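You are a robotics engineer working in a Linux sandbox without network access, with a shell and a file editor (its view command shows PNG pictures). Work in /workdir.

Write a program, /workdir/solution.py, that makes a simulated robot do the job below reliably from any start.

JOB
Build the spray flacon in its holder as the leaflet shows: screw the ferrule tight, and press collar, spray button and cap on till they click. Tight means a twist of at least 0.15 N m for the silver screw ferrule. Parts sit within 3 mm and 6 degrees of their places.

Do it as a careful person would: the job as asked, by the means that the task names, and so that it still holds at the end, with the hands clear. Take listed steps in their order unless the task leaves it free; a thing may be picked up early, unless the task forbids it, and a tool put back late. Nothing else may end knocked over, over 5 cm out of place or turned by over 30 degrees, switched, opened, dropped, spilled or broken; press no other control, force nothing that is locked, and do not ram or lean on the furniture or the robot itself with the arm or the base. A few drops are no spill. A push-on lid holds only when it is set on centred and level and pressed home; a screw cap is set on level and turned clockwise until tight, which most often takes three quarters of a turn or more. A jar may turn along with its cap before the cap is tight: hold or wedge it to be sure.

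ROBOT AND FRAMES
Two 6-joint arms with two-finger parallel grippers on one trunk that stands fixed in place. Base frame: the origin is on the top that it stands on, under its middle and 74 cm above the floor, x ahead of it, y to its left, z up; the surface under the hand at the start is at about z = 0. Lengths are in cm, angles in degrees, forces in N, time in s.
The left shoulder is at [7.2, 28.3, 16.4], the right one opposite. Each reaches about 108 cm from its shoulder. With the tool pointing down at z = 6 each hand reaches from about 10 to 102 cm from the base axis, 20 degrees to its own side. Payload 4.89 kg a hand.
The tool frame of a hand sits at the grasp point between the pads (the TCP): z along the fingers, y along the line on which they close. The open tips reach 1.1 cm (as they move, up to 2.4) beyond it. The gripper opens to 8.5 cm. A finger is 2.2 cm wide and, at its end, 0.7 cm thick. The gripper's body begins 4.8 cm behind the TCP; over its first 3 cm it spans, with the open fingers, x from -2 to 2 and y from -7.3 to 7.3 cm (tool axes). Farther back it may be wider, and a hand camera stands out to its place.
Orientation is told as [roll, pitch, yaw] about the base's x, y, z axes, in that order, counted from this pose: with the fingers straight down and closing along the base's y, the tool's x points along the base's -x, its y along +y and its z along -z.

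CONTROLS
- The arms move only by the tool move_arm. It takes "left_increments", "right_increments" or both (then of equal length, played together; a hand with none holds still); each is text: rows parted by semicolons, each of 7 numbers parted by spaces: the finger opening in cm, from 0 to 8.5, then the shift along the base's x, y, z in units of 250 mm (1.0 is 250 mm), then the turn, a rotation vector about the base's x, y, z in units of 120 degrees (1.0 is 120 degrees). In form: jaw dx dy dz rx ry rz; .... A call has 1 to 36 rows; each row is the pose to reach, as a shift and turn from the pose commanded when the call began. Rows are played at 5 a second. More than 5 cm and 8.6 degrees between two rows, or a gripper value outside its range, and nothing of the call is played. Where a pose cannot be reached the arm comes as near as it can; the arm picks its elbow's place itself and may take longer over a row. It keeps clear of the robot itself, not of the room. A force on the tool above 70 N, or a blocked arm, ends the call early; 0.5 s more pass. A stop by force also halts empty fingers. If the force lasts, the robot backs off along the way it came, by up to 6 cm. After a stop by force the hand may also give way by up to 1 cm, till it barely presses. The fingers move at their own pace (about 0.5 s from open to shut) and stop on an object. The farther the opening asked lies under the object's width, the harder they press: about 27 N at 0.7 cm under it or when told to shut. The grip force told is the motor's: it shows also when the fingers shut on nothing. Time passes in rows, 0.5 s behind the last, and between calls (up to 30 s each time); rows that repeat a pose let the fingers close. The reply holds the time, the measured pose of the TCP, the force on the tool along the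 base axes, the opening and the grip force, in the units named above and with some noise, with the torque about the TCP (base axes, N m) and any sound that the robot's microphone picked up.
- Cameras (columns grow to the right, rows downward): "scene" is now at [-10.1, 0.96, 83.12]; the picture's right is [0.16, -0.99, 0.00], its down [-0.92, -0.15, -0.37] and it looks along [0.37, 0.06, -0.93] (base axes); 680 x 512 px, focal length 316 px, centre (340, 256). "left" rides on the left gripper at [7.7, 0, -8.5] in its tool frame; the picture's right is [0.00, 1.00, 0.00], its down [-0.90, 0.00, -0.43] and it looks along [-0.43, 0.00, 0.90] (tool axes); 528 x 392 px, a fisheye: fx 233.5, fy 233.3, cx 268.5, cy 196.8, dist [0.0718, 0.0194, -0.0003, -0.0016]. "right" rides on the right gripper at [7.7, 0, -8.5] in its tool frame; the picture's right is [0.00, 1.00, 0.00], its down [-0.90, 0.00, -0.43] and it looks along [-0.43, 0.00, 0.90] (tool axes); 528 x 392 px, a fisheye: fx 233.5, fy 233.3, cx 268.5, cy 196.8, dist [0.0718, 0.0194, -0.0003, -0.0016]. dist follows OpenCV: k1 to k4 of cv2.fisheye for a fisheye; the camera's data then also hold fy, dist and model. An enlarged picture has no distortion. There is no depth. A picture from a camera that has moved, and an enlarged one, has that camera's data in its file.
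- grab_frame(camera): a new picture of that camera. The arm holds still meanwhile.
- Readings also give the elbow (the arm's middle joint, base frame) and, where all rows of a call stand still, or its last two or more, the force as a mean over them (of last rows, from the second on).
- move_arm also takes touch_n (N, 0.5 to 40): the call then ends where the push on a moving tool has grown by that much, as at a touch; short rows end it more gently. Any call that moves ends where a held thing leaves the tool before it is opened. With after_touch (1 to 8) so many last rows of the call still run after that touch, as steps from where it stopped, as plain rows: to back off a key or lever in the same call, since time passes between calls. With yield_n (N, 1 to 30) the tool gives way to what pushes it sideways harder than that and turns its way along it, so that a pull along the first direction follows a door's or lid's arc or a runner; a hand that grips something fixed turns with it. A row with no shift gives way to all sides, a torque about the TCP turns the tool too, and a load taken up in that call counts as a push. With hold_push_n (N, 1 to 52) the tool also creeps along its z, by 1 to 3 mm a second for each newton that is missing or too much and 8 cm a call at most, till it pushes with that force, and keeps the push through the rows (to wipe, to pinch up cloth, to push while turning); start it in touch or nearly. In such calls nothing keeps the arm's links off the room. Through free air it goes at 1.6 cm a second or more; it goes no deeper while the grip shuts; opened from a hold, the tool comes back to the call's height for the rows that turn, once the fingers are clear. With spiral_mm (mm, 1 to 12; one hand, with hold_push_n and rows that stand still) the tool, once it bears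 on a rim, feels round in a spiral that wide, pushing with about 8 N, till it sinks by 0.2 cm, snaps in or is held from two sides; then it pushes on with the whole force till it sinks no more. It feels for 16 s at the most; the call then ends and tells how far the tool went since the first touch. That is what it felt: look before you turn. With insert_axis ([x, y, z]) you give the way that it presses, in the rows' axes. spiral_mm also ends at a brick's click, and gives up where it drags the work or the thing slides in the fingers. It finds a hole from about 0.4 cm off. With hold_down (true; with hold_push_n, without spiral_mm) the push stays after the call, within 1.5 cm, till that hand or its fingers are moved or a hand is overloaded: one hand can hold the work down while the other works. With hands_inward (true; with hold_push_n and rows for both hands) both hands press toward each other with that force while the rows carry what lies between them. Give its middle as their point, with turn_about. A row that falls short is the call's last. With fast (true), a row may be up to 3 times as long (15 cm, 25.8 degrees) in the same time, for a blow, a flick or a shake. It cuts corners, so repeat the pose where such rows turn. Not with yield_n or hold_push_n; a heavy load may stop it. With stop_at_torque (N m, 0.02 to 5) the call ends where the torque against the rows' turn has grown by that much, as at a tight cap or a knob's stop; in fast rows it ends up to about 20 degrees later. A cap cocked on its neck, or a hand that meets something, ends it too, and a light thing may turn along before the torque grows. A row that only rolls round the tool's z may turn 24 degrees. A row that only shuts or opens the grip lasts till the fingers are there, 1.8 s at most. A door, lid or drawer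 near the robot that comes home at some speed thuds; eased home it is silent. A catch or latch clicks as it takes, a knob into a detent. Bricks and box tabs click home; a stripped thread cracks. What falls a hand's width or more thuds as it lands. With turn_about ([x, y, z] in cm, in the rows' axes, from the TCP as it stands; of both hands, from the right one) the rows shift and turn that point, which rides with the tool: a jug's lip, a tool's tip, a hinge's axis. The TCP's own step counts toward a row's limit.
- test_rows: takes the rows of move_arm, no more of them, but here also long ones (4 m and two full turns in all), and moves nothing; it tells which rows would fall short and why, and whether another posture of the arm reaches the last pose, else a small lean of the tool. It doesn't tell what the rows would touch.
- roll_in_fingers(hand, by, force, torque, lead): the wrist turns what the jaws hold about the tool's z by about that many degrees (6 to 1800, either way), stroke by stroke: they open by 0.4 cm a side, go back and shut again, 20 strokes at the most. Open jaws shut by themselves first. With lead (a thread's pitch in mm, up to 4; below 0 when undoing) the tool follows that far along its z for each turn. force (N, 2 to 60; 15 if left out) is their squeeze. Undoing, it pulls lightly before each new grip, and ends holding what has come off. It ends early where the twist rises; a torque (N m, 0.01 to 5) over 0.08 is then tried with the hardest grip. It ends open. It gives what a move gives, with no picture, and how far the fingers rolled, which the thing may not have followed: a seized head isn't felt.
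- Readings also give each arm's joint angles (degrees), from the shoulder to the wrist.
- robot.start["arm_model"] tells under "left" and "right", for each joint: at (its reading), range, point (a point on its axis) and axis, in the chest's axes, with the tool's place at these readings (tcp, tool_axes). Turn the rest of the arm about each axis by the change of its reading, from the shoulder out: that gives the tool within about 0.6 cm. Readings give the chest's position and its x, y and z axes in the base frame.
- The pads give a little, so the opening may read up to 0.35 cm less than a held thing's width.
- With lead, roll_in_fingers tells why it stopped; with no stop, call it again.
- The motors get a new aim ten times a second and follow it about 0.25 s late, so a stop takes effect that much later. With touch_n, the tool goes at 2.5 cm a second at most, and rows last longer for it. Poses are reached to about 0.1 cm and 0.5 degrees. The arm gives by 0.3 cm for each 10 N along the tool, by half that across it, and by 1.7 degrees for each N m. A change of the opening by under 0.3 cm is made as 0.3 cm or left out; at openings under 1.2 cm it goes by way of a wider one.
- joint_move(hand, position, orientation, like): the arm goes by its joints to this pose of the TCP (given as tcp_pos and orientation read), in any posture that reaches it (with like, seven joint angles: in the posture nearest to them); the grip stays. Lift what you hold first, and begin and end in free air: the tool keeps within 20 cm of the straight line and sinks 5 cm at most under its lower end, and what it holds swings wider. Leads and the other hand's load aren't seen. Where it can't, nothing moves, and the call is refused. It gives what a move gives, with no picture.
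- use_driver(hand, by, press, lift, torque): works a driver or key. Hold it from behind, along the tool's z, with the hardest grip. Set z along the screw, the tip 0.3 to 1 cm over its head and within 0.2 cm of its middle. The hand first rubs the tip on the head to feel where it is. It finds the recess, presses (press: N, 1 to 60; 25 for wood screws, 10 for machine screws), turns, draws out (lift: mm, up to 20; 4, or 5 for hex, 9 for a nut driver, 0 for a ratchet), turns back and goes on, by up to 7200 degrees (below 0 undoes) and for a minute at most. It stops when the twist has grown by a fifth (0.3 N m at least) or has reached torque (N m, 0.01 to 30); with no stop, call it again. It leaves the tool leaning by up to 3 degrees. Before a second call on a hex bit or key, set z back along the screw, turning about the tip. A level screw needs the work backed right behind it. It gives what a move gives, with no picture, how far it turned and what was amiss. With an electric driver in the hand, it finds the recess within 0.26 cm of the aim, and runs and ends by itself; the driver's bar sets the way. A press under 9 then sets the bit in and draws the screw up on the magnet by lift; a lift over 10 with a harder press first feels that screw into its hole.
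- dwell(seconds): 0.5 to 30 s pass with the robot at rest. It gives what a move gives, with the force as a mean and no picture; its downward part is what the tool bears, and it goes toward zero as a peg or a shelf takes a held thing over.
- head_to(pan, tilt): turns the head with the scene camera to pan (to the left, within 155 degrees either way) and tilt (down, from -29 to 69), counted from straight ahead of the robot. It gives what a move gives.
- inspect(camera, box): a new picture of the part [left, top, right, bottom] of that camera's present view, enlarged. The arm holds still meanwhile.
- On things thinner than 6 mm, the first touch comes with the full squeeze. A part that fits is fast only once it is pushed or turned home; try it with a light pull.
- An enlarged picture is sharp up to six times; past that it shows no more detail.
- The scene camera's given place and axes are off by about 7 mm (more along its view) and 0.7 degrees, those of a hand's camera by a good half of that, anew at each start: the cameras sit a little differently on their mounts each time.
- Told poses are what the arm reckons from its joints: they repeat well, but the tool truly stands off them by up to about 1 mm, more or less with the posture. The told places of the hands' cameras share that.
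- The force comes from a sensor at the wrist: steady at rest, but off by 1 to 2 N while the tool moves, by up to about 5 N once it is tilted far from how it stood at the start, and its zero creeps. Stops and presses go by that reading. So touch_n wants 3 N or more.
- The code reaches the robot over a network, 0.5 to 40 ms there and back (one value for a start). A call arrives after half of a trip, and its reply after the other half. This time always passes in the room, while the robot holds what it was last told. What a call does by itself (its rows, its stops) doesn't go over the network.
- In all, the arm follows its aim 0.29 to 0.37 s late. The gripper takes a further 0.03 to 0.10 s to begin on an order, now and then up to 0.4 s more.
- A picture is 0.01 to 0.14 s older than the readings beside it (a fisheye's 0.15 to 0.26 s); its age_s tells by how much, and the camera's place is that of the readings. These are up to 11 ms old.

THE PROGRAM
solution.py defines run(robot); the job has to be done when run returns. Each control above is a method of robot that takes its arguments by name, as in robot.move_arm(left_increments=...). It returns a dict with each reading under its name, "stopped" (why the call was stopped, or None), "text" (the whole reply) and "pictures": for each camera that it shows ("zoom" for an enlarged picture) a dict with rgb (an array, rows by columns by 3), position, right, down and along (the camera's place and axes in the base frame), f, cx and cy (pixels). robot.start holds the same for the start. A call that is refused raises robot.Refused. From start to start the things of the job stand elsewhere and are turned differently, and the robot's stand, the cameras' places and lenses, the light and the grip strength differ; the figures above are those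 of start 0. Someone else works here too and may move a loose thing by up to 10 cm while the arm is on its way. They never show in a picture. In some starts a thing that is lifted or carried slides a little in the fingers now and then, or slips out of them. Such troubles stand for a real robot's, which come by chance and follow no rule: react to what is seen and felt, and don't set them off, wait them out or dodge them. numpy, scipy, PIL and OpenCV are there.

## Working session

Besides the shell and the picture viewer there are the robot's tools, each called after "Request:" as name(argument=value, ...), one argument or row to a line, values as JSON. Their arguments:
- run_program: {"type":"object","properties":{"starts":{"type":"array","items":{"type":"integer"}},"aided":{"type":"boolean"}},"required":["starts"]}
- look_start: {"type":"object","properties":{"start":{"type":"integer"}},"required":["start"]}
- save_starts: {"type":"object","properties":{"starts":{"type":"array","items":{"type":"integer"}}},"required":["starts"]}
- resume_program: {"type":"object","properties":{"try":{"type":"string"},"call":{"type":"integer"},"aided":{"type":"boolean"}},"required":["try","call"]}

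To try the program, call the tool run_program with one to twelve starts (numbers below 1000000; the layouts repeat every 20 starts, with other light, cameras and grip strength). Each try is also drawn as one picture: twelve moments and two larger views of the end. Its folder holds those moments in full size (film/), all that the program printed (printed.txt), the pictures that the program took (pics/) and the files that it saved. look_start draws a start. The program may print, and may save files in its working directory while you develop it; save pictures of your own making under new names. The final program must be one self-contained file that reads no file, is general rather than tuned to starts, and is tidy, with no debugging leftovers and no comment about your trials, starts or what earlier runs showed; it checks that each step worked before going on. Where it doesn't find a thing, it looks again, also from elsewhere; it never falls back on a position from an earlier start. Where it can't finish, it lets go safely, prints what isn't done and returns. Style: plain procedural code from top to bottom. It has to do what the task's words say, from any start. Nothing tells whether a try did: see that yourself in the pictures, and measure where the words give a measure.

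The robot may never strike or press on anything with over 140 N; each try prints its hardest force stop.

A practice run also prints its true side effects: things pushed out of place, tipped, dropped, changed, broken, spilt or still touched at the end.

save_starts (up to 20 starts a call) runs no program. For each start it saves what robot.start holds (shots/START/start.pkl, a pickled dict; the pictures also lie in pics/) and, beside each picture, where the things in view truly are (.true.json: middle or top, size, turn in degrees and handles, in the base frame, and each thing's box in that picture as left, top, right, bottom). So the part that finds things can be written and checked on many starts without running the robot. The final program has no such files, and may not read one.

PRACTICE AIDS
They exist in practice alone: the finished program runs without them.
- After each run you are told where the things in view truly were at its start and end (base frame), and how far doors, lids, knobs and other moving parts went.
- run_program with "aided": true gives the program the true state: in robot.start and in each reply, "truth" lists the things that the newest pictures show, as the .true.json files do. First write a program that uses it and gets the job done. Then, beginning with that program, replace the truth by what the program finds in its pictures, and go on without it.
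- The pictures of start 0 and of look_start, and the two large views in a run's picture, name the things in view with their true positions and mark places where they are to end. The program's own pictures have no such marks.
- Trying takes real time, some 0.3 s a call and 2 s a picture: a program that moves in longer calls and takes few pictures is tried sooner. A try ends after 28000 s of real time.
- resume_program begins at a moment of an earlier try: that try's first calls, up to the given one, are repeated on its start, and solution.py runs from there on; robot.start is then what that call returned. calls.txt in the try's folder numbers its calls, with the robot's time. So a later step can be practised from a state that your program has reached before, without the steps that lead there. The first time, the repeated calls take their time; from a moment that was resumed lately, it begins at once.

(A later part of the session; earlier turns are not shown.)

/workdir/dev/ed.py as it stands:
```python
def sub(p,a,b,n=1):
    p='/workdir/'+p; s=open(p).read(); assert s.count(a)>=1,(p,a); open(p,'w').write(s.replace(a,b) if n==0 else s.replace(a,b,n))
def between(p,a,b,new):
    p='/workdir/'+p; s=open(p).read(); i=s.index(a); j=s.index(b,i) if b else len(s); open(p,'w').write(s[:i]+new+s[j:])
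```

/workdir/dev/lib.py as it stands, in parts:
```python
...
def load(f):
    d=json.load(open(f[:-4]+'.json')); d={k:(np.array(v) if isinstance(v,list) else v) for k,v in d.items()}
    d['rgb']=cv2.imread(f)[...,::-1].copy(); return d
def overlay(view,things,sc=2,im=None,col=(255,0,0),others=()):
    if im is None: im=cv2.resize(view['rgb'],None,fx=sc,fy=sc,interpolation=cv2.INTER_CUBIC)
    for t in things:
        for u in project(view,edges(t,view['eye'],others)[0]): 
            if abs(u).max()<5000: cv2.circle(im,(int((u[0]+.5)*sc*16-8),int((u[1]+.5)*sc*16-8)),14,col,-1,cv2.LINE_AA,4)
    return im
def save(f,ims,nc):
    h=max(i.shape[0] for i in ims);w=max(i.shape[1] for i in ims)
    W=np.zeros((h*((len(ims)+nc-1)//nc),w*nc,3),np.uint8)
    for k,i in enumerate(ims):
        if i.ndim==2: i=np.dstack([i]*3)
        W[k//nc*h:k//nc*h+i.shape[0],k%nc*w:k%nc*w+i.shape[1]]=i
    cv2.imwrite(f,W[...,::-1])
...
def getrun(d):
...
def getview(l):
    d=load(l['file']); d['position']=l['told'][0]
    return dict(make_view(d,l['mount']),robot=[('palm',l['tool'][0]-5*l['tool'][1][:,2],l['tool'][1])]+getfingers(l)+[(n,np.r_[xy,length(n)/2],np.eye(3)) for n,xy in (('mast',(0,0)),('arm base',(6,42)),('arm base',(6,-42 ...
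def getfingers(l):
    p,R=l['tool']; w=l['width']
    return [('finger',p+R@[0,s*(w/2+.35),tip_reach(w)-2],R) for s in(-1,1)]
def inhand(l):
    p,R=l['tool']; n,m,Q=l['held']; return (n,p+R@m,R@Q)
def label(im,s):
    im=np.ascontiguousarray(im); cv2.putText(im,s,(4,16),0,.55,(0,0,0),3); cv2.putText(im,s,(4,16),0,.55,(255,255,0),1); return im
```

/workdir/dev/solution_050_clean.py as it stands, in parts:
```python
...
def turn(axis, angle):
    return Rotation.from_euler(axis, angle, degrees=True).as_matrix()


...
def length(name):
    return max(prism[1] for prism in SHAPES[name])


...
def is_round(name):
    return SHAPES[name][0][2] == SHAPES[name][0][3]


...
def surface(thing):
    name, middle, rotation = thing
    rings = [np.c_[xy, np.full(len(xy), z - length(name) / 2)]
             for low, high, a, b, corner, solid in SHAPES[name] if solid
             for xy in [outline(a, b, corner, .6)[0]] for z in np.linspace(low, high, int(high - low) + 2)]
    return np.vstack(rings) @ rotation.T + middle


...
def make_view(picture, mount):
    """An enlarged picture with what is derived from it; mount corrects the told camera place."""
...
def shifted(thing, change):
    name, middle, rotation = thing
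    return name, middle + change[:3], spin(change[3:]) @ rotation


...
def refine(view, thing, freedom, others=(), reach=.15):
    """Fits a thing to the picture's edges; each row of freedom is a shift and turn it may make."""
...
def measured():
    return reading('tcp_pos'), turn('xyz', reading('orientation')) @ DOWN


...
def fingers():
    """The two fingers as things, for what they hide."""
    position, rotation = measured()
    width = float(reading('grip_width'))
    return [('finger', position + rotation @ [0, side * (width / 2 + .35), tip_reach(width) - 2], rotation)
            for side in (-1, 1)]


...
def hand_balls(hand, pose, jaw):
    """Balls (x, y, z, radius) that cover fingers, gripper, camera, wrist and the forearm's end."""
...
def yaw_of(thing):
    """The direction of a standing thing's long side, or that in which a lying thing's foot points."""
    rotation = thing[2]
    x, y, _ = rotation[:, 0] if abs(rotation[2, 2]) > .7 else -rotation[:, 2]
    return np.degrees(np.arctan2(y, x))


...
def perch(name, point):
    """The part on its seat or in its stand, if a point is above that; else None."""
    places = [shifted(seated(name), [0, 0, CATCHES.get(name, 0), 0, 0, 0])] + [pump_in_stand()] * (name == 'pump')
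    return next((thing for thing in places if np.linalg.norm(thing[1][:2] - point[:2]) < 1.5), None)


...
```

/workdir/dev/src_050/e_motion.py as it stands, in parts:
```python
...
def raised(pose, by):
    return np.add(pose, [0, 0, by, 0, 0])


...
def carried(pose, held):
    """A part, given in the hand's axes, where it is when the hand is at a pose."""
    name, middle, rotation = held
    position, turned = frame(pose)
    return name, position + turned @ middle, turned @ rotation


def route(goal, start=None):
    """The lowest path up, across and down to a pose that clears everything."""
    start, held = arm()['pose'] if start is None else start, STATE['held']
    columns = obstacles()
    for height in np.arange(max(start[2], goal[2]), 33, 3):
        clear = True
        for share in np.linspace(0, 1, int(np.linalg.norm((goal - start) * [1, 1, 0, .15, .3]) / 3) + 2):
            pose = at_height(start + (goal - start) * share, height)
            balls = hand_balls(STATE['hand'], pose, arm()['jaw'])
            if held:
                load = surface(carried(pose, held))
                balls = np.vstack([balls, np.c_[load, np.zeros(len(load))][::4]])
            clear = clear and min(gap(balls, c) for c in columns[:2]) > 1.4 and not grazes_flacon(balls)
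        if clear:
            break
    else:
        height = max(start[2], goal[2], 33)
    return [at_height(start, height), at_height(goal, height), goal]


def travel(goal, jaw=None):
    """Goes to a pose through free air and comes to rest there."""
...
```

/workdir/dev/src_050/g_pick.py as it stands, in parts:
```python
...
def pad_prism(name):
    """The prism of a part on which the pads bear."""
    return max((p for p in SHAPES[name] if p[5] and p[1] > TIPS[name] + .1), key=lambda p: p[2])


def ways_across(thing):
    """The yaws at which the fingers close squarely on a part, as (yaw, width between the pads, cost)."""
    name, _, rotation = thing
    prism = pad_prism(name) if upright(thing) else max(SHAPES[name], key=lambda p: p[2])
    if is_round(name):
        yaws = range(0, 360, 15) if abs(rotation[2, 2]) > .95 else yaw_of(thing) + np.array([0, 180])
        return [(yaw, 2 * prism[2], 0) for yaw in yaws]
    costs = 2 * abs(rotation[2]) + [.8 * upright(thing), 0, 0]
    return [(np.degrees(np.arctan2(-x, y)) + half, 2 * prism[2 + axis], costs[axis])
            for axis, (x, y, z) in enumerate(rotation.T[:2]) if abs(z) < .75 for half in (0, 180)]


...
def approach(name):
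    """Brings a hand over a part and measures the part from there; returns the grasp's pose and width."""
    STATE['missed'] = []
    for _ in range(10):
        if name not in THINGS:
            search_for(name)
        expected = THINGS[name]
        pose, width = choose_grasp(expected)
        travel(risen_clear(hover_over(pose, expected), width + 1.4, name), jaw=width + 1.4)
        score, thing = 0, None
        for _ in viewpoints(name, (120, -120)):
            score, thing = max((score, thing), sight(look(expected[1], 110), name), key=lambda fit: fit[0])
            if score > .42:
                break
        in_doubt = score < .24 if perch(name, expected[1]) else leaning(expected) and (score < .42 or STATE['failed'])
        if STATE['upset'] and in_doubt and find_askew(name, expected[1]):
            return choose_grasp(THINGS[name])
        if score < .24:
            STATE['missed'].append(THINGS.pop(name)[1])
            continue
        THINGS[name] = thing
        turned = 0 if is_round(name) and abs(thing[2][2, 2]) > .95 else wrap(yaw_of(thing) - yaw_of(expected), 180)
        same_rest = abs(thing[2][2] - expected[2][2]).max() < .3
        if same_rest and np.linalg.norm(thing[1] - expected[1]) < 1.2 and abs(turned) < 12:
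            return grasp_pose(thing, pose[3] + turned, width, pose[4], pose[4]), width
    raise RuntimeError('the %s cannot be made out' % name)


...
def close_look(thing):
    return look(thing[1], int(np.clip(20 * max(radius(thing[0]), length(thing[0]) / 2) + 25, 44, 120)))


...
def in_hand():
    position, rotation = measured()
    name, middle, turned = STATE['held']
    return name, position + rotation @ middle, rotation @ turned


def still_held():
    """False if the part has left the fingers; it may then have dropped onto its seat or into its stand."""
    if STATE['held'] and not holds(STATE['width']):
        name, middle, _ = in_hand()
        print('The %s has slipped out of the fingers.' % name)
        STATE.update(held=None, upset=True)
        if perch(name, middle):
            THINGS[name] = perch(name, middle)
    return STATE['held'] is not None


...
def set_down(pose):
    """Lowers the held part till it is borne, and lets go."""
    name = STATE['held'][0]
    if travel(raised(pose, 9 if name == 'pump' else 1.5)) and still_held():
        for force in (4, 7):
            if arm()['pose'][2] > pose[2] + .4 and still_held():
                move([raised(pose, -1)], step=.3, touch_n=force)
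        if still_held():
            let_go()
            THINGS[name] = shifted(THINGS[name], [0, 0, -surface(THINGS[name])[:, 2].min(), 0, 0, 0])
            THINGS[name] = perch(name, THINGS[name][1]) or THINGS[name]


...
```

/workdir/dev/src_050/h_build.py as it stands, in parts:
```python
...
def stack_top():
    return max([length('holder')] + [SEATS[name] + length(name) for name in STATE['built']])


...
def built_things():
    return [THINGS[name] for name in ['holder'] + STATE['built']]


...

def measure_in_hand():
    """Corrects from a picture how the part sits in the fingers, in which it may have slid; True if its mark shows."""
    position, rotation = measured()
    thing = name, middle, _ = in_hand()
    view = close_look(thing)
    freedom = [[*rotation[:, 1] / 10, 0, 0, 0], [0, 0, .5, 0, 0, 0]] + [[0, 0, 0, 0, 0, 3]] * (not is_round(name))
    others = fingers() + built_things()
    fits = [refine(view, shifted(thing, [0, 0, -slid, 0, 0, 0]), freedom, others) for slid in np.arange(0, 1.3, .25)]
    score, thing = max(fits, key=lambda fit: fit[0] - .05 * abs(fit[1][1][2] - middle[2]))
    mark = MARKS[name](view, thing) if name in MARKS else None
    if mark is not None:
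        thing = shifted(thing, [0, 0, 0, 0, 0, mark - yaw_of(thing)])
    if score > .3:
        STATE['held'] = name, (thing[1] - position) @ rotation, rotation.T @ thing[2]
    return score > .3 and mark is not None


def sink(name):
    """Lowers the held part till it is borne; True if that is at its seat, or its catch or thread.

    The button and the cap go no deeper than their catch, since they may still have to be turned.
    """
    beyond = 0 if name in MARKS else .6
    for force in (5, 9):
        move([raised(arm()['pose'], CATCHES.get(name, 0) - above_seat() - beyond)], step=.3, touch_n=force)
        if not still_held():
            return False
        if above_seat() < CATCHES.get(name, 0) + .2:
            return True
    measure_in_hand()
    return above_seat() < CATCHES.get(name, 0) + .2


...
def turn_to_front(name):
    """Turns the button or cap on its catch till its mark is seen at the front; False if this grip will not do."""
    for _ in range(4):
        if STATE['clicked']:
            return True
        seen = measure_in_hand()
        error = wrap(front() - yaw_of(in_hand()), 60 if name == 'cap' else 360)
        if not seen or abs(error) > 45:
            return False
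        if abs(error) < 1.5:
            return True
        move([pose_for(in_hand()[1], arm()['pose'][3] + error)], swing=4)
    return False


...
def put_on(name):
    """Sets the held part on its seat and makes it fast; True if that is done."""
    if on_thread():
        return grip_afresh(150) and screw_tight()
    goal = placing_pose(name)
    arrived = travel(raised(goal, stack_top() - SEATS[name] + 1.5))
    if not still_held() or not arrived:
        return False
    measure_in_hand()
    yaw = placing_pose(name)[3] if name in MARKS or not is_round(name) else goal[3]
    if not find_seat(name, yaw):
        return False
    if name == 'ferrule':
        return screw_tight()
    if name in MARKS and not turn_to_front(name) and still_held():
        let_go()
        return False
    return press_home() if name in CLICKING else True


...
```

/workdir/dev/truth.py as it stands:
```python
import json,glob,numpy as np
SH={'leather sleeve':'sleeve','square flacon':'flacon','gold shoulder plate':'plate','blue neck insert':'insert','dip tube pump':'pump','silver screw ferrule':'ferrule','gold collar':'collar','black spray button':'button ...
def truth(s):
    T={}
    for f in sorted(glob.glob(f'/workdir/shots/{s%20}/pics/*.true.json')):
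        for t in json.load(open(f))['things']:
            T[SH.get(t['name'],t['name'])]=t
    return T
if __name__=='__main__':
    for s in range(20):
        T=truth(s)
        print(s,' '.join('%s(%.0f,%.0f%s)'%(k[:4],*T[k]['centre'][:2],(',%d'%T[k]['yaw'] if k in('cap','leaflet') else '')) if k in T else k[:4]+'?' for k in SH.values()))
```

```bash
cd /workdir; cat > dev/t64.py <<'EOF'
exec(open('/workdir/dev/lib.py').read())
from multiprocessing import Pool
import collections
def job(d):
    out=[]
    try: L=getrun(d)
    except Exception as e: return out
    for k,l in enumerate(L):
        if l['who']!='measure_in_hand' or not l['held']: continue
        v=getview(l); thing=name,middle,_=inhand(l); R=l['tool'][1]
        freedom=[[*R[:,1]/10,0,0,0],[0,0,.5,0,0,0]]+[[0,0,0,0,0,3]]*(not is_round(name))
        others=getfingers(l)+[l['things'][n] for n in ['holder']+l['built']]
        fits=[refine(v,shifted(thing,[0,0,-s,0,0,0]),freedom,others) for s in np.arange(0,1.3,.25)]
        sc,t=max(fits,key=lambda f:f[0]-.05*abs(f[1][1][2]-middle[2]))
        out.append((name,round(sc,2),d,k,round(l['width'],2)))
    return out
ds=[f.split('/')[-2] for f in sorted(glob.glob('/workdir/runs/0[34]*/log.pkl'))]
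with Pool(4) as p: R=sum(p.map(job,ds),[])
pickle.dump(R,open('/tmp/inhand.pkl','wb'))
for n in ORDER:
    r=sorted([x for x in R if x[0]==n],key=lambda x:x[1]); print(n,len(r),'median',r[len(r)//2][1],[x[1:] for x in r[:5]])
EOF
time python dev/t64.py
```

```text
sleeve 50 median 0.63 [(0.47, '039_start519', 14, 3.87), (0.5, '040_start617', 14, 3.89), (0.52, '034_start431', 27, 3.86), (0.52, '040_start617', 15, 3.89), (0.54, '032_start206', 14, 3.88)]
flacon 74 median 0.55 [(0.39, '039_start519', 18, 3.2), (0.45, '034_start431', 31, 3.2), (0.45, '039_start517', 18, 3.19), (0.46, '034_start416', 20, 3.2), (0.46, '040_start519', 22, 3.2)]
plate 81 median 0.72 [(0.62, '040_start615', 32, 3.89), (0.65, '038_start517', 24, 3.87), (0.65, '039_start603', 22, 5.48), (0.65, '039_start609', 33, 3.86), (0.66, '040_start603', 22, 5.48)]
insert 47 median 0.49 [(0.39, '033_start405', 34, 1.84), (0.39, '040_start603', 26, 1.84), (0.4, '040_start618', 28, 1.79), (0.41, '033_start402', 26, 1.85), (0.42, '034_start418', 28, 1.79)]
pump 47 median 0.5 [(0.21, '039_start612', 32, 1.8), (0.25, '039_start519', 30, 1.84), (0.36, '039_start615', 30, 1.85), (0.4, '034_start420', 57, 1.85), (0.4, '039_start606', 36, 1.82)]
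ferrule 54 median 0.62 [(0.06, '034_start421', 42, 2.33), (0.09, '033_start401', 43, 2.32), (0.18, '033_start408', 45, 2.32), (0.26, '034_start426', 39, 2.32), (0.46, '034_start431', 56, 2.38)]
collar 50 median 0.65 [(0.56, '033_start407', 43, 2.89), (0.56, '034_start431', 60, 2.92), (0.59, '039_start519', 43, 3.01), (0.59, '039_start600', 46, 2.96), (0.6, '039_start517', 38, 2.97)]
button 117 median 0.63 [(0.42, '034_start419', 53, 1.36), (0.46, '033_start405', 56, 1.4), (0.47, '039_start517', 48, 1.41), (0.47, '039_start600', 53, 1.35), (0.47, '039_start612', 47, 1.36)]
cap 102 median 0.61 [(0.44, '034_start417', 72, 3.84), (0.47, '032_start204', 69, 3.88), (0.49, '034_start404', 79, 3.8), (0.5, '034_start404', 80, 3.8), (0.54, '032_start210', 65, 3.88)]
real	2m7.008s
user	3m41.623s
sys	0m4.544s
```

```bash
cd /workdir; cat > dev/t65.py <<'EOF'
exec(open('/workdir/dev/lib.py').read())
ims=[]
for d,k in (('034_start421',42),('033_start401',43),('033_start408',45),('034_start426',39),('034_start431',56),('039_start612',32),('039_start519',30),('039_start615',30)):
    l=getrun(d)[k]; v=getview(l)
    ims.append(label(cv2.resize(overlay(v,[inhand(l)],1),(390,390)),d))
save('/workdir/pics/show.png',ims,4)
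EOF
python dev/t65.py; grep -A14 "look #42 " runs/034_start421/trace.txt | cut -c1-200
```

```text
 332.1 look #42 measure_in_hand
 332.1    in hand ferrule@[32.95  6.45 15.72] y137.0 t0.1 d [0. 0. 0.] dyaw 0.0 above 5.32 [([33.0, 6.4, 16.2], 1, 32.0)]
 333.8    mv r [ 32.95   6.43  17.72 197.     0.  ] {}  [32.93, 6.44, 17.74] [0.2, -0.2, -163.1] F [0.1, 0.0, -0.5] T 0.01 w 2.33 29.7 
 338.2    mv r [ 32.95   6.43  12.25 197.     0.  ] {'touch_n': 5}  [32.98, 6.47, 12.36] [-0.1, 0.0, -163.1] F [-0.2, -0.2, 2.7] T 0.0 w 2.33 29.5 
 338.2 sink (ferrule) -> True
 338.2 find_seat (ferrule, 197.00) -> True
 348.1    mv r [ 32.95   6.43  12.25 -91.     0.  ] {'hold_push_n': 4, 'stop_at_torque': 0.08} STOP [33.0, 6.5, 12.17] [0.0, 0.3, -90.9] F [-0.2, -0.4, 2.6] T 0.03 w 2.33 30.2 
 349.6    mv r  {'jaw': 3.8}  [33.0, 6.53, 12.1] [0.2, -0.2, -90.9] F [0.1, 0.4, -0.2] T 0.01 w 3.84 0.1 
 353.7    mv r [ 32.98   6.44  12.57 197.     0.  ] {}  [33.01, 6.35, 12.41] [-0.2, -0.3, -163.1] F [0.4, 0.7, -0.2] T 0.0 w 3.84 0.1 
 354.7    mv r  {'jaw': 0}  [32.94, 6.46, 12.58] [0.2, 0.1, -163.0] F [0.3, 0.5, -0.4] T 0.0 w 2.39 29.9 
 365.4    mv r [ 32.98   6.44  12.57 -91.     0.  ] {'hold_push_n': 4, 'stop_at_torque': 0.08} STOP [32.96, 6.5, 12.22] [0.3, 0.1, -91.1] F [0.0, 0.4, 3.7] T 0.03 w 2.39 29.9 
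 367.4    mv r  {'jaw': 3.8}  [32.91, 6.48, 12.01] [-0.2, -0.2, -91.1] F [0.6, 0.3, -0.4] T 0.01 w 3.81 0.0 
 371.4    mv r [ 32.98   6.44  12.57 197.     0.  ] {}  [32.89, 6.45, 12.38] [0.0, -0.1, -162.9] F [0.7, 0.2, -0.6] T -0.01 w 3.81 0.1 
 372.5    mv r  {'jaw': 0}  [33.02, 6.38, 12.41] [-0.1, -0.1, -162.9] F [0.0, 1.0, -0.5] T 0.01 w 2.36 29.9 
 377.1    mv r [ 32.98   6.44  12.57 -91.     0.  ] {'hold_push_n': 4, 'stop_at_torque': 0.08} STOP [33.04, 6.47, 12.28] [0.2, 0.0, 45.3] F [-0.5, 1.4, 0.1] T -0.09 w 2.33 30.1 ['stopped in row 21 (ri
```

View /workdir/pics/show.png

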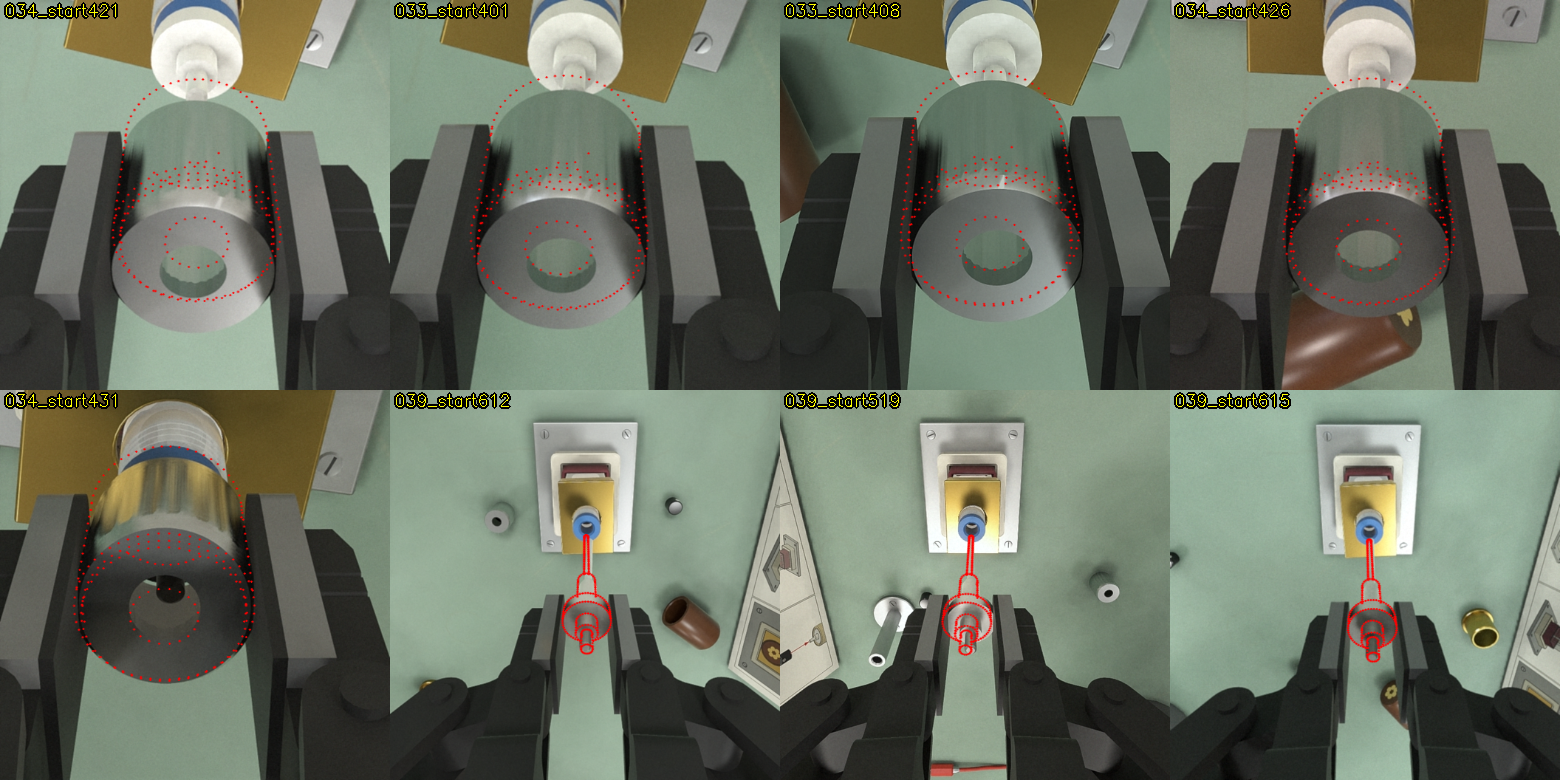

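```bash
cd /workdir; cat > dev/t66.py <<'EOF'
exec(open('/workdir/dev/lib.py').read())
from multiprocessing import Pool
def job(d):
    out=[]
    try: L=getrun(d)
    except Exception as e: return out
    for k,l in enumerate(L):
        if l['who']!='measure_in_hand' or not l['held']: continue
        v=getview(l); thing=name,middle,_=inhand(l); R=l['tool'][1]
        freedom=[[*R[:,1]/10,0,0,0],[0,0,.5,0,0,0]]+[[0,0,0,0,0,3]]*(not is_round(name))
        others=getfingers(l)+[l['things'][n] for n in ['holder']+l['built']]
        fits=[refine(v,shifted(thing,[0,0,-s,0,0,0]),freedom,others) for s in np.arange(-.75,1.3,.25)]
        key=lambda f:f[0]-.05*abs(f[1][1][2]-middle[2])
        a,b=max(fits[3:],key=key),max(fits,key=key)
        tr=[t['centre'][2] for t in l['truth'] or [] if name in t['name']]
        out.append((name,d,k,round(a[0],2),round(a[1][1][2]-middle[2],2),round(b[0],2),round(b[1][1][2]-middle[2],2),round(tr[0]-middle[2],2) if tr else None))
    return out
ds=[f.split('/')[-2] for f in sorted(glob.glob('/workdir/runs/0[34]*/log.pkl'))]
with Pool(4) as p: R=sum(p.map(job,ds),[])
print(len(R))
for r in R:
    if abs(r[4]-r[6])>.08 or r[5]<.35: print(r)
# a missing button: the empty-finger picture under the geometry of logged button pictures
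for d in ds[-12:]:
    for l in getrun(d):
        if l['who']=='measure_in_hand' and l['held'] and l['held'][0]=='button' and inhand(l)[1][2]>14:
            sc=[]
            for f in ('213','217'):
                v=getview(dict(l,file=l['file'])); pic=load('/workdir/runs/050_start828/pics/%s_zoom.png'%f); me=load(l['file']); me['rgb']=pic['rgb']; me['position']=l['told'][0]
                v=make_view(me,l['mount']); thing=inhand(l); R_=l['tool'][1]
                sc.append(round(max(refine(v,shifted(thing,[0,0,-s,0,0,0]),[[*R_[:,1]/10,0,0,0],[0,0,.5,0,0,0]],getfingers(l)+[l['things'][n] for n in ['holder']+l['built']])[0] for s in np.arange(-.75,1.3,.25)),2))
            print('absent',d,sc); break
EOF
time python dev/t66.py
```

```text
622
('ferrule', '033_start401', 43, 0.09, np.float64(0.05), 0.63, np.float64(0.36), np.float64(0.29))
('ferrule', '033_start408', 45, 0.18, np.float64(0.12), 0.62, np.float64(0.3), np.float64(0.27))
('button', '034_start419', 53, 0.42, np.float64(0.02), 0.49, np.float64(0.27), np.float64(0.07))
('ferrule', '034_start421', 42, 0.06, np.float64(-0.06), 0.59, np.float64(0.61), np.float64(0.48))
('button', '039_start517', 48, 0.47, np.float64(0.07), 0.59, np.float64(0.3), np.float64(0.09))
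('sleeve', '039_start519', 14, 0.47, np.float64(-0.0), 0.62, np.float64(0.22), np.float64(-0.02))
('pump', '039_start519', 30, 0.25, np.float64(-0.01), 0.25, np.float64(-0.01), np.float64(0.03))
('button', '039_start600', 53, 0.47, np.float64(0.06), 0.54, np.float64(0.3), np.float64(0.04))
('pump', '039_start612', 32, 0.21, np.float64(-0.03), 0.21, np.float64(-0.03), np.float64(-0.01))
absent 039_start606 [0.17, 0.27]
absent 039_start609 [0.03, 0.21]
absent 039_start612 [0.0, -0.05]
absent 039_start615 [0.1, 0.06]
absent 040_start519 [-0.04, 0.17]
absent 040_start600 [0.02, 0.05]
absent 040_start603 [0.01, 0.03]
absent 040_start606 [0.13, 0.25]
absent 040_start612 [0.09, 0.07]
absent 040_start615 [0.02, 0.04]
absent 040_start617 [-0.05, 0.08]
absent 040_start618 [0.08, 0.04]
real	3m13.360s
user	5m34.613s
sys	0m4.875s
```

```bash
cd /workdir; cat > /tmp/e.py <<'EOF'
exec(open('dev/ed.py').read())
between('src/h_build.py','def measure_in_hand():','def sink(name):','''def measure_in_hand():
    """Corrects from a picture how the part sits in the fingers, in which it may have slid down or up.

    Returns how well the part is seen there, and whether its mark shows.
    """
    position, rotation = measured()
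    thing = name, middle, _ = in_hand()
    view = close_look(thing)
    freedom = [[*rotation[:, 1] / 10, 0, 0, 0], [0, 0, .5, 0, 0, 0]] + [[0, 0, 0, 0, 0, 3]] * (not is_round(name))
    others = fingers() + built_things()
    for slides in (np.arange(0, -1.3, -.25), np.arange(0, 1.1, .25)):
        fits = [refine(view, shifted(in_hand(), [0, 0, slid, 0, 0, 0]), freedom, others) for slid in slides]
        score, thing = max(fits, key=lambda fit: fit[0] - .05 * abs(fit[1][1][2] - middle[2]))
        if score > .3:
            mark = MARKS[name](view, thing) if name in MARKS else None
            if mark is not None:
                thing = shifted(thing, [0, 0, 0, 0, 0, mark - yaw_of(thing)])
            STATE['held'] = name, (thing[1] - position) @ rotation, rotation.T @ thing[2]
            return True, mark is not None
    return False, False


''')
sub('src/h_build.py','Returns how well the part is seen there, and whether its mark shows.','Returns whether the part is seen there, and whether its mark shows.')
sub('src/h_build.py',"    thing = name, middle, _ = in_hand()\n    view = close_look(thing)\n    freedom","    name, middle, _ = in_hand()\n    view = close_look(in_hand())\n    freedom")
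sub('src/h_build.py',"        seen = measure_in_hand()\n","        _, seen = measure_in_hand()\n")
sub('src/h_build.py','''    measure_in_hand()
    yaw = placing_pose''','''    # A part that is not seen in the fingers is not lowered onto the flacon, save the thin pump, which hardly shows.
    if not measure_in_hand()[0] and name != 'pump':
        return False
    yaw = placing_pose''')
sub('src/g_pick.py','''        if score < .24:
            STATE['missed']''','''        if score < .24:
            STATE['upset'] |= bool(perch(name, expected[1]))
            STATE['missed']''')
EOF
python /tmp/e.py; ./build.sh clean; python - <<'EOF'
import numpy as np, importlib.util
spec=importlib.util.spec_from_file_location('s','/workdir/solution.py'); s=importlib.util.module_from_spec(spec); spec.loader.exec_module(s)
s.ARMS['left']={'base':np.array([6.01,42.])}
col=np.vstack([s.surface((n,np.array([38,-13.5,s.SEATS[n]+s.length(n)/2]),s.turn('z',90))) for n in s.ORDER[:-1]])
a=np.array([21.11,-21.56,6.8,66.6,-30]); b=np.array([20.42,-29.24,6.8,60.3,60]); c=np.array([20.42,-29.24,3.74,60.3,60])
print([round(s.gap(s.hand_balls('left',a+(b-a)*t,3.9),col),1) for t in np.linspace(0,1,11)],[round(s.gap(s.hand_balls('left',b+(c-b)*t,3.9),col),1) for t in np.linspace(0,1,4)])
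EOF
```

```text
1734 solution.py
[8, 8, 8, np.float64(13.1), np.float64(11.3), np.float64(10.7), np.float64(10.4), np.float64(10.4), np.float64(9.3), np.float64(6.6), np.float64(3.8)] [np.float64(3.8), np.float64(3.2), np.float64(2.7), np.float64(2.3)]
```

```bash
cd /workdir; cat > dev/t67.py <<'EOF'
exec(open('/workdir/dev/lib.py').read())
ims=[]
for f,xy,z in (('286',(20,-30),2.6),('291',(38.02,-13.46),17.66),('356',(38,-13.5),17.66)):
    v=make_view(load('/workdir/runs/043_start816/pics/%s_zoom.png'%f),np.zeros(6))
    # apparent size of the top face gives the depth; its place along the tool gives the slide
    best=[]
    for dz in np.arange(-2.6,1.1,.2):
        for dx in (-.3,0,.3):
          for dy in (-.3,0,.3):
            t=('cap',np.array([xy[0]+dx,xy[1]+dy,z+dz]),np.eye(3))
            best.append(refine(v,t,[[.1,0,0,0,0,0],[0,.1,0,0,0,0],[0,0,.5,0,0,0]],[]))
    s,t=max(best,key=lambda b:b[0]); print(f,round(s,2),t[1]-[*xy,z])
    ims.append(label(cv2.resize(overlay(v,[('cap',np.array([*xy,z]),np.eye(3))],1),(450,450)),f))
save('/workdir/pics/show.png',ims,3)
EOF
python dev/t67.py
```

```text
286 0.65 [-0.407 -0.01   0.484]
291 0.63 [-0.345 -0.269 -1.165]
356 0.66 [ 0.388 -0.49  -0.043]
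```

View /workdir/pics/show.png

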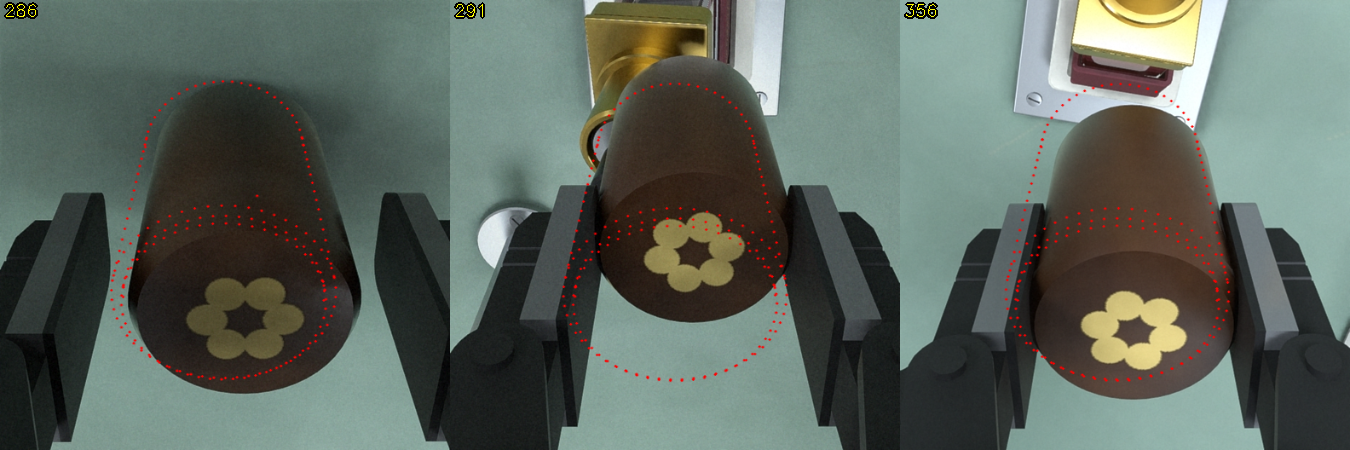

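```bash
cd /workdir; cat > /tmp/e.py <<'EOF'
exec(open('dev/ed.py').read())
sub('src/g_pick.py','''def ways_across(thing):''','''def slack(name):
    """How far a part can slide down in the fingers before it drops out."""
    return pad_prism(name)[1] - TIPS[name]


def ways_across(thing):''')
sub('src/e_motion.py',"load = surface(carried(pose, held))\n","load = surface(carried(raised(pose, -slack(held[0])), held))\n")
sub('src/h_build.py',"raised(goal, stack_top() - SEATS[name] + 1.5))","raised(goal, stack_top() - SEATS[name] + 1.5 + slack(name)))")
sub('src/g_pick.py',"if travel(raised(pose, 9 if name == 'pump' else 1.5)) and","if travel(raised(pose, 9 if name == 'pump' else 1.5 + slack(name))) and")
sub('src/h_build.py',"(np.arange(0, -1.3, -.25), np.arange(0, 1.1, .25))","(np.arange(0, -max(1.3, slack(name)), -.25), np.arange(0, 1.1, .25))")
EOF
python /tmp/e.py; grep -n "slack" src/*.py; cat > dev/t68.py <<'EOF'
exec(open('/workdir/dev/lib.py').read())
from multiprocessing import Pool
def job(d):
    out=[]
    try: L=getrun(d)
    except Exception as e: return out
    for k,l in enumerate(L):
        if l['who']!='measure_in_hand' or not l['held'] or slack(l['held'][0])<1.5: continue
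        v=getview(l); thing=name,middle,_=inhand(l); R=l['tool'][1]
        freedom=[[*R[:,1]/10,0,0,0],[0,0,.5,0,0,0]]+[[0,0,0,0,0,3]]*(not is_round(name))
        others=getfingers(l)+[l['things'][n] for n in ['holder']+l['built']]
        fits=[refine(v,shifted(thing,[0,0,s,0,0,0]),freedom,others) for s in np.arange(0,-slack(name),-.25)]
        key=lambda f:f[0]-.05*abs(f[1][1][2]-middle[2])
        a,b=max(fits[:6],key=key),max(fits[6:],key=key)
        out.append((name,d,k,round(a[0],2),round(float(a[1][1][2]-middle[2]),2),round(b[0],2),round(float(b[1][1][2]-middle[2]),2)))
    return out
ds=[f.split('/')[-2] for f in sorted(glob.glob('/workdir/runs/0[34]*/log.pkl'))]
with Pool(4) as p: R=sum(p.map(job,ds),[])
for n in ORDER:
    r=[x for x in R if x[0]==n]
    if r: print(n,len(r),'best far fits',sorted(r,key=lambda x:-x[5])[:2],'\n   deepest',sorted(round(x[4],2) for x in r)[:6])
EOF
time python dev/t68.py
```

```text
src/b_geom.py:77:        slack = -.03 if solid else .03
src/b_geom.py:79:        within = np.hypot(np.maximum(dx, 0), np.maximum(dy, 0)) < corner + slack
src/b_geom.py:81:            filled |= within & (z > low - slack) & (z < high + slack)
src/b_geom.py:83:            filled &= ~(within & (z > low - slack) & (z < high + .15))
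src/e_motion.py:244:                load = surface(carried(raised(pose, -slack(held[0])), held))
src/g_pick.py:10:def slack(name):
src/g_pick.py:137:def holds(width, slack=.4):
src/g_pick.py:138:    return abs(reading('grip_width') - width) < slack and reading('grip_force') > 8
src/g_pick.py:235:    if travel(raised(pose, 9 if name == 'pump' else 1.5 + slack(name))) and still_held():
src/h_build.py:72:    for slides in (np.arange(0, -max(1.3, slack(name)), -.25), np.arange(0, 1.1, .25)):
src/h_build.py:194:    arrived = travel(raised(goal, stack_top() - SEATS[name] + 1.5 + slack(name)))
sleeve 50 best far fits [('sleeve', '040_start603', 14, 0.68, -0.01, 0.25, -1.66), ('sleeve', '033_start403', 14, 0.61, 0.03, 0.23, -1.64)] 
   deepest [-0.49, -0.49, -0.36, -0.32, -0.3, -0.17]
flacon 74 best far fits [('flacon', '033_start400', 31, 0.62, -0.01, 0.4, -1.5), ('flacon', '034_start402', 18, 0.63, -0.03, 0.38, -1.7)] 
   deepest [-0.64, -0.31, -0.27, -0.07, -0.06, -0.05]
ferrule 54 best far fits [('ferrule', '034_start431', 56, 0.46, 0.04, 0.11, -1.52), ('ferrule', '034_start431', 55, 0.65, -0.04, 0.06, -1.48)] 
   deepest [-0.1, -0.06, -0.05, -0.05, -0.04, -0.04]
collar 50 best far fits [('collar', '032_start211', 47, 0.63, 0.09, 0.18, -2.49), ('collar', '034_start415', 49, 0.65, 0.02, 0.17, -2.63)] 
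   deepest [-0.17, -0.13, -0.12, -0.1, -0.09, -0.07]
cap 102 best far fits [('cap', '034_start431', 82, 0.65, 0.03, 0.31, -2.02), ('cap', '033_start403', 66, 0.6, 0.0, 0.27, -2.0)] 
   deepest [-0.2, -0.13, -0.07, -0.07, -0.06, -0.06]
real	1m47.818s
user	3m12.679s
sys	0m2.579s
```

```bash
cd /workdir; sed -i 's/slack(/slide_room(/g' src/e_motion.py src/g_pick.py src/h_build.py; grep -n "slide_room" src/*.py; ./build.sh clean; awk 'length>120' solution.py
```

```text
src/e_motion.py:244:                load = surface(carried(raised(pose, -slide_room(held[0])), held))
src/g_pick.py:10:def slide_room(name):
src/g_pick.py:235:    if travel(raised(pose, 9 if name == 'pump' else 1.5 + slide_room(name))) and still_held():
src/h_build.py:72:    for slides in (np.arange(0, -max(1.3, slide_room(name)), -.25), np.arange(0, 1.1, .25)):
src/h_build.py:194:    arrived = travel(raised(goal, stack_top() - SEATS[name] + 1.5 + slide_room(name)))
1739 solution.py
```

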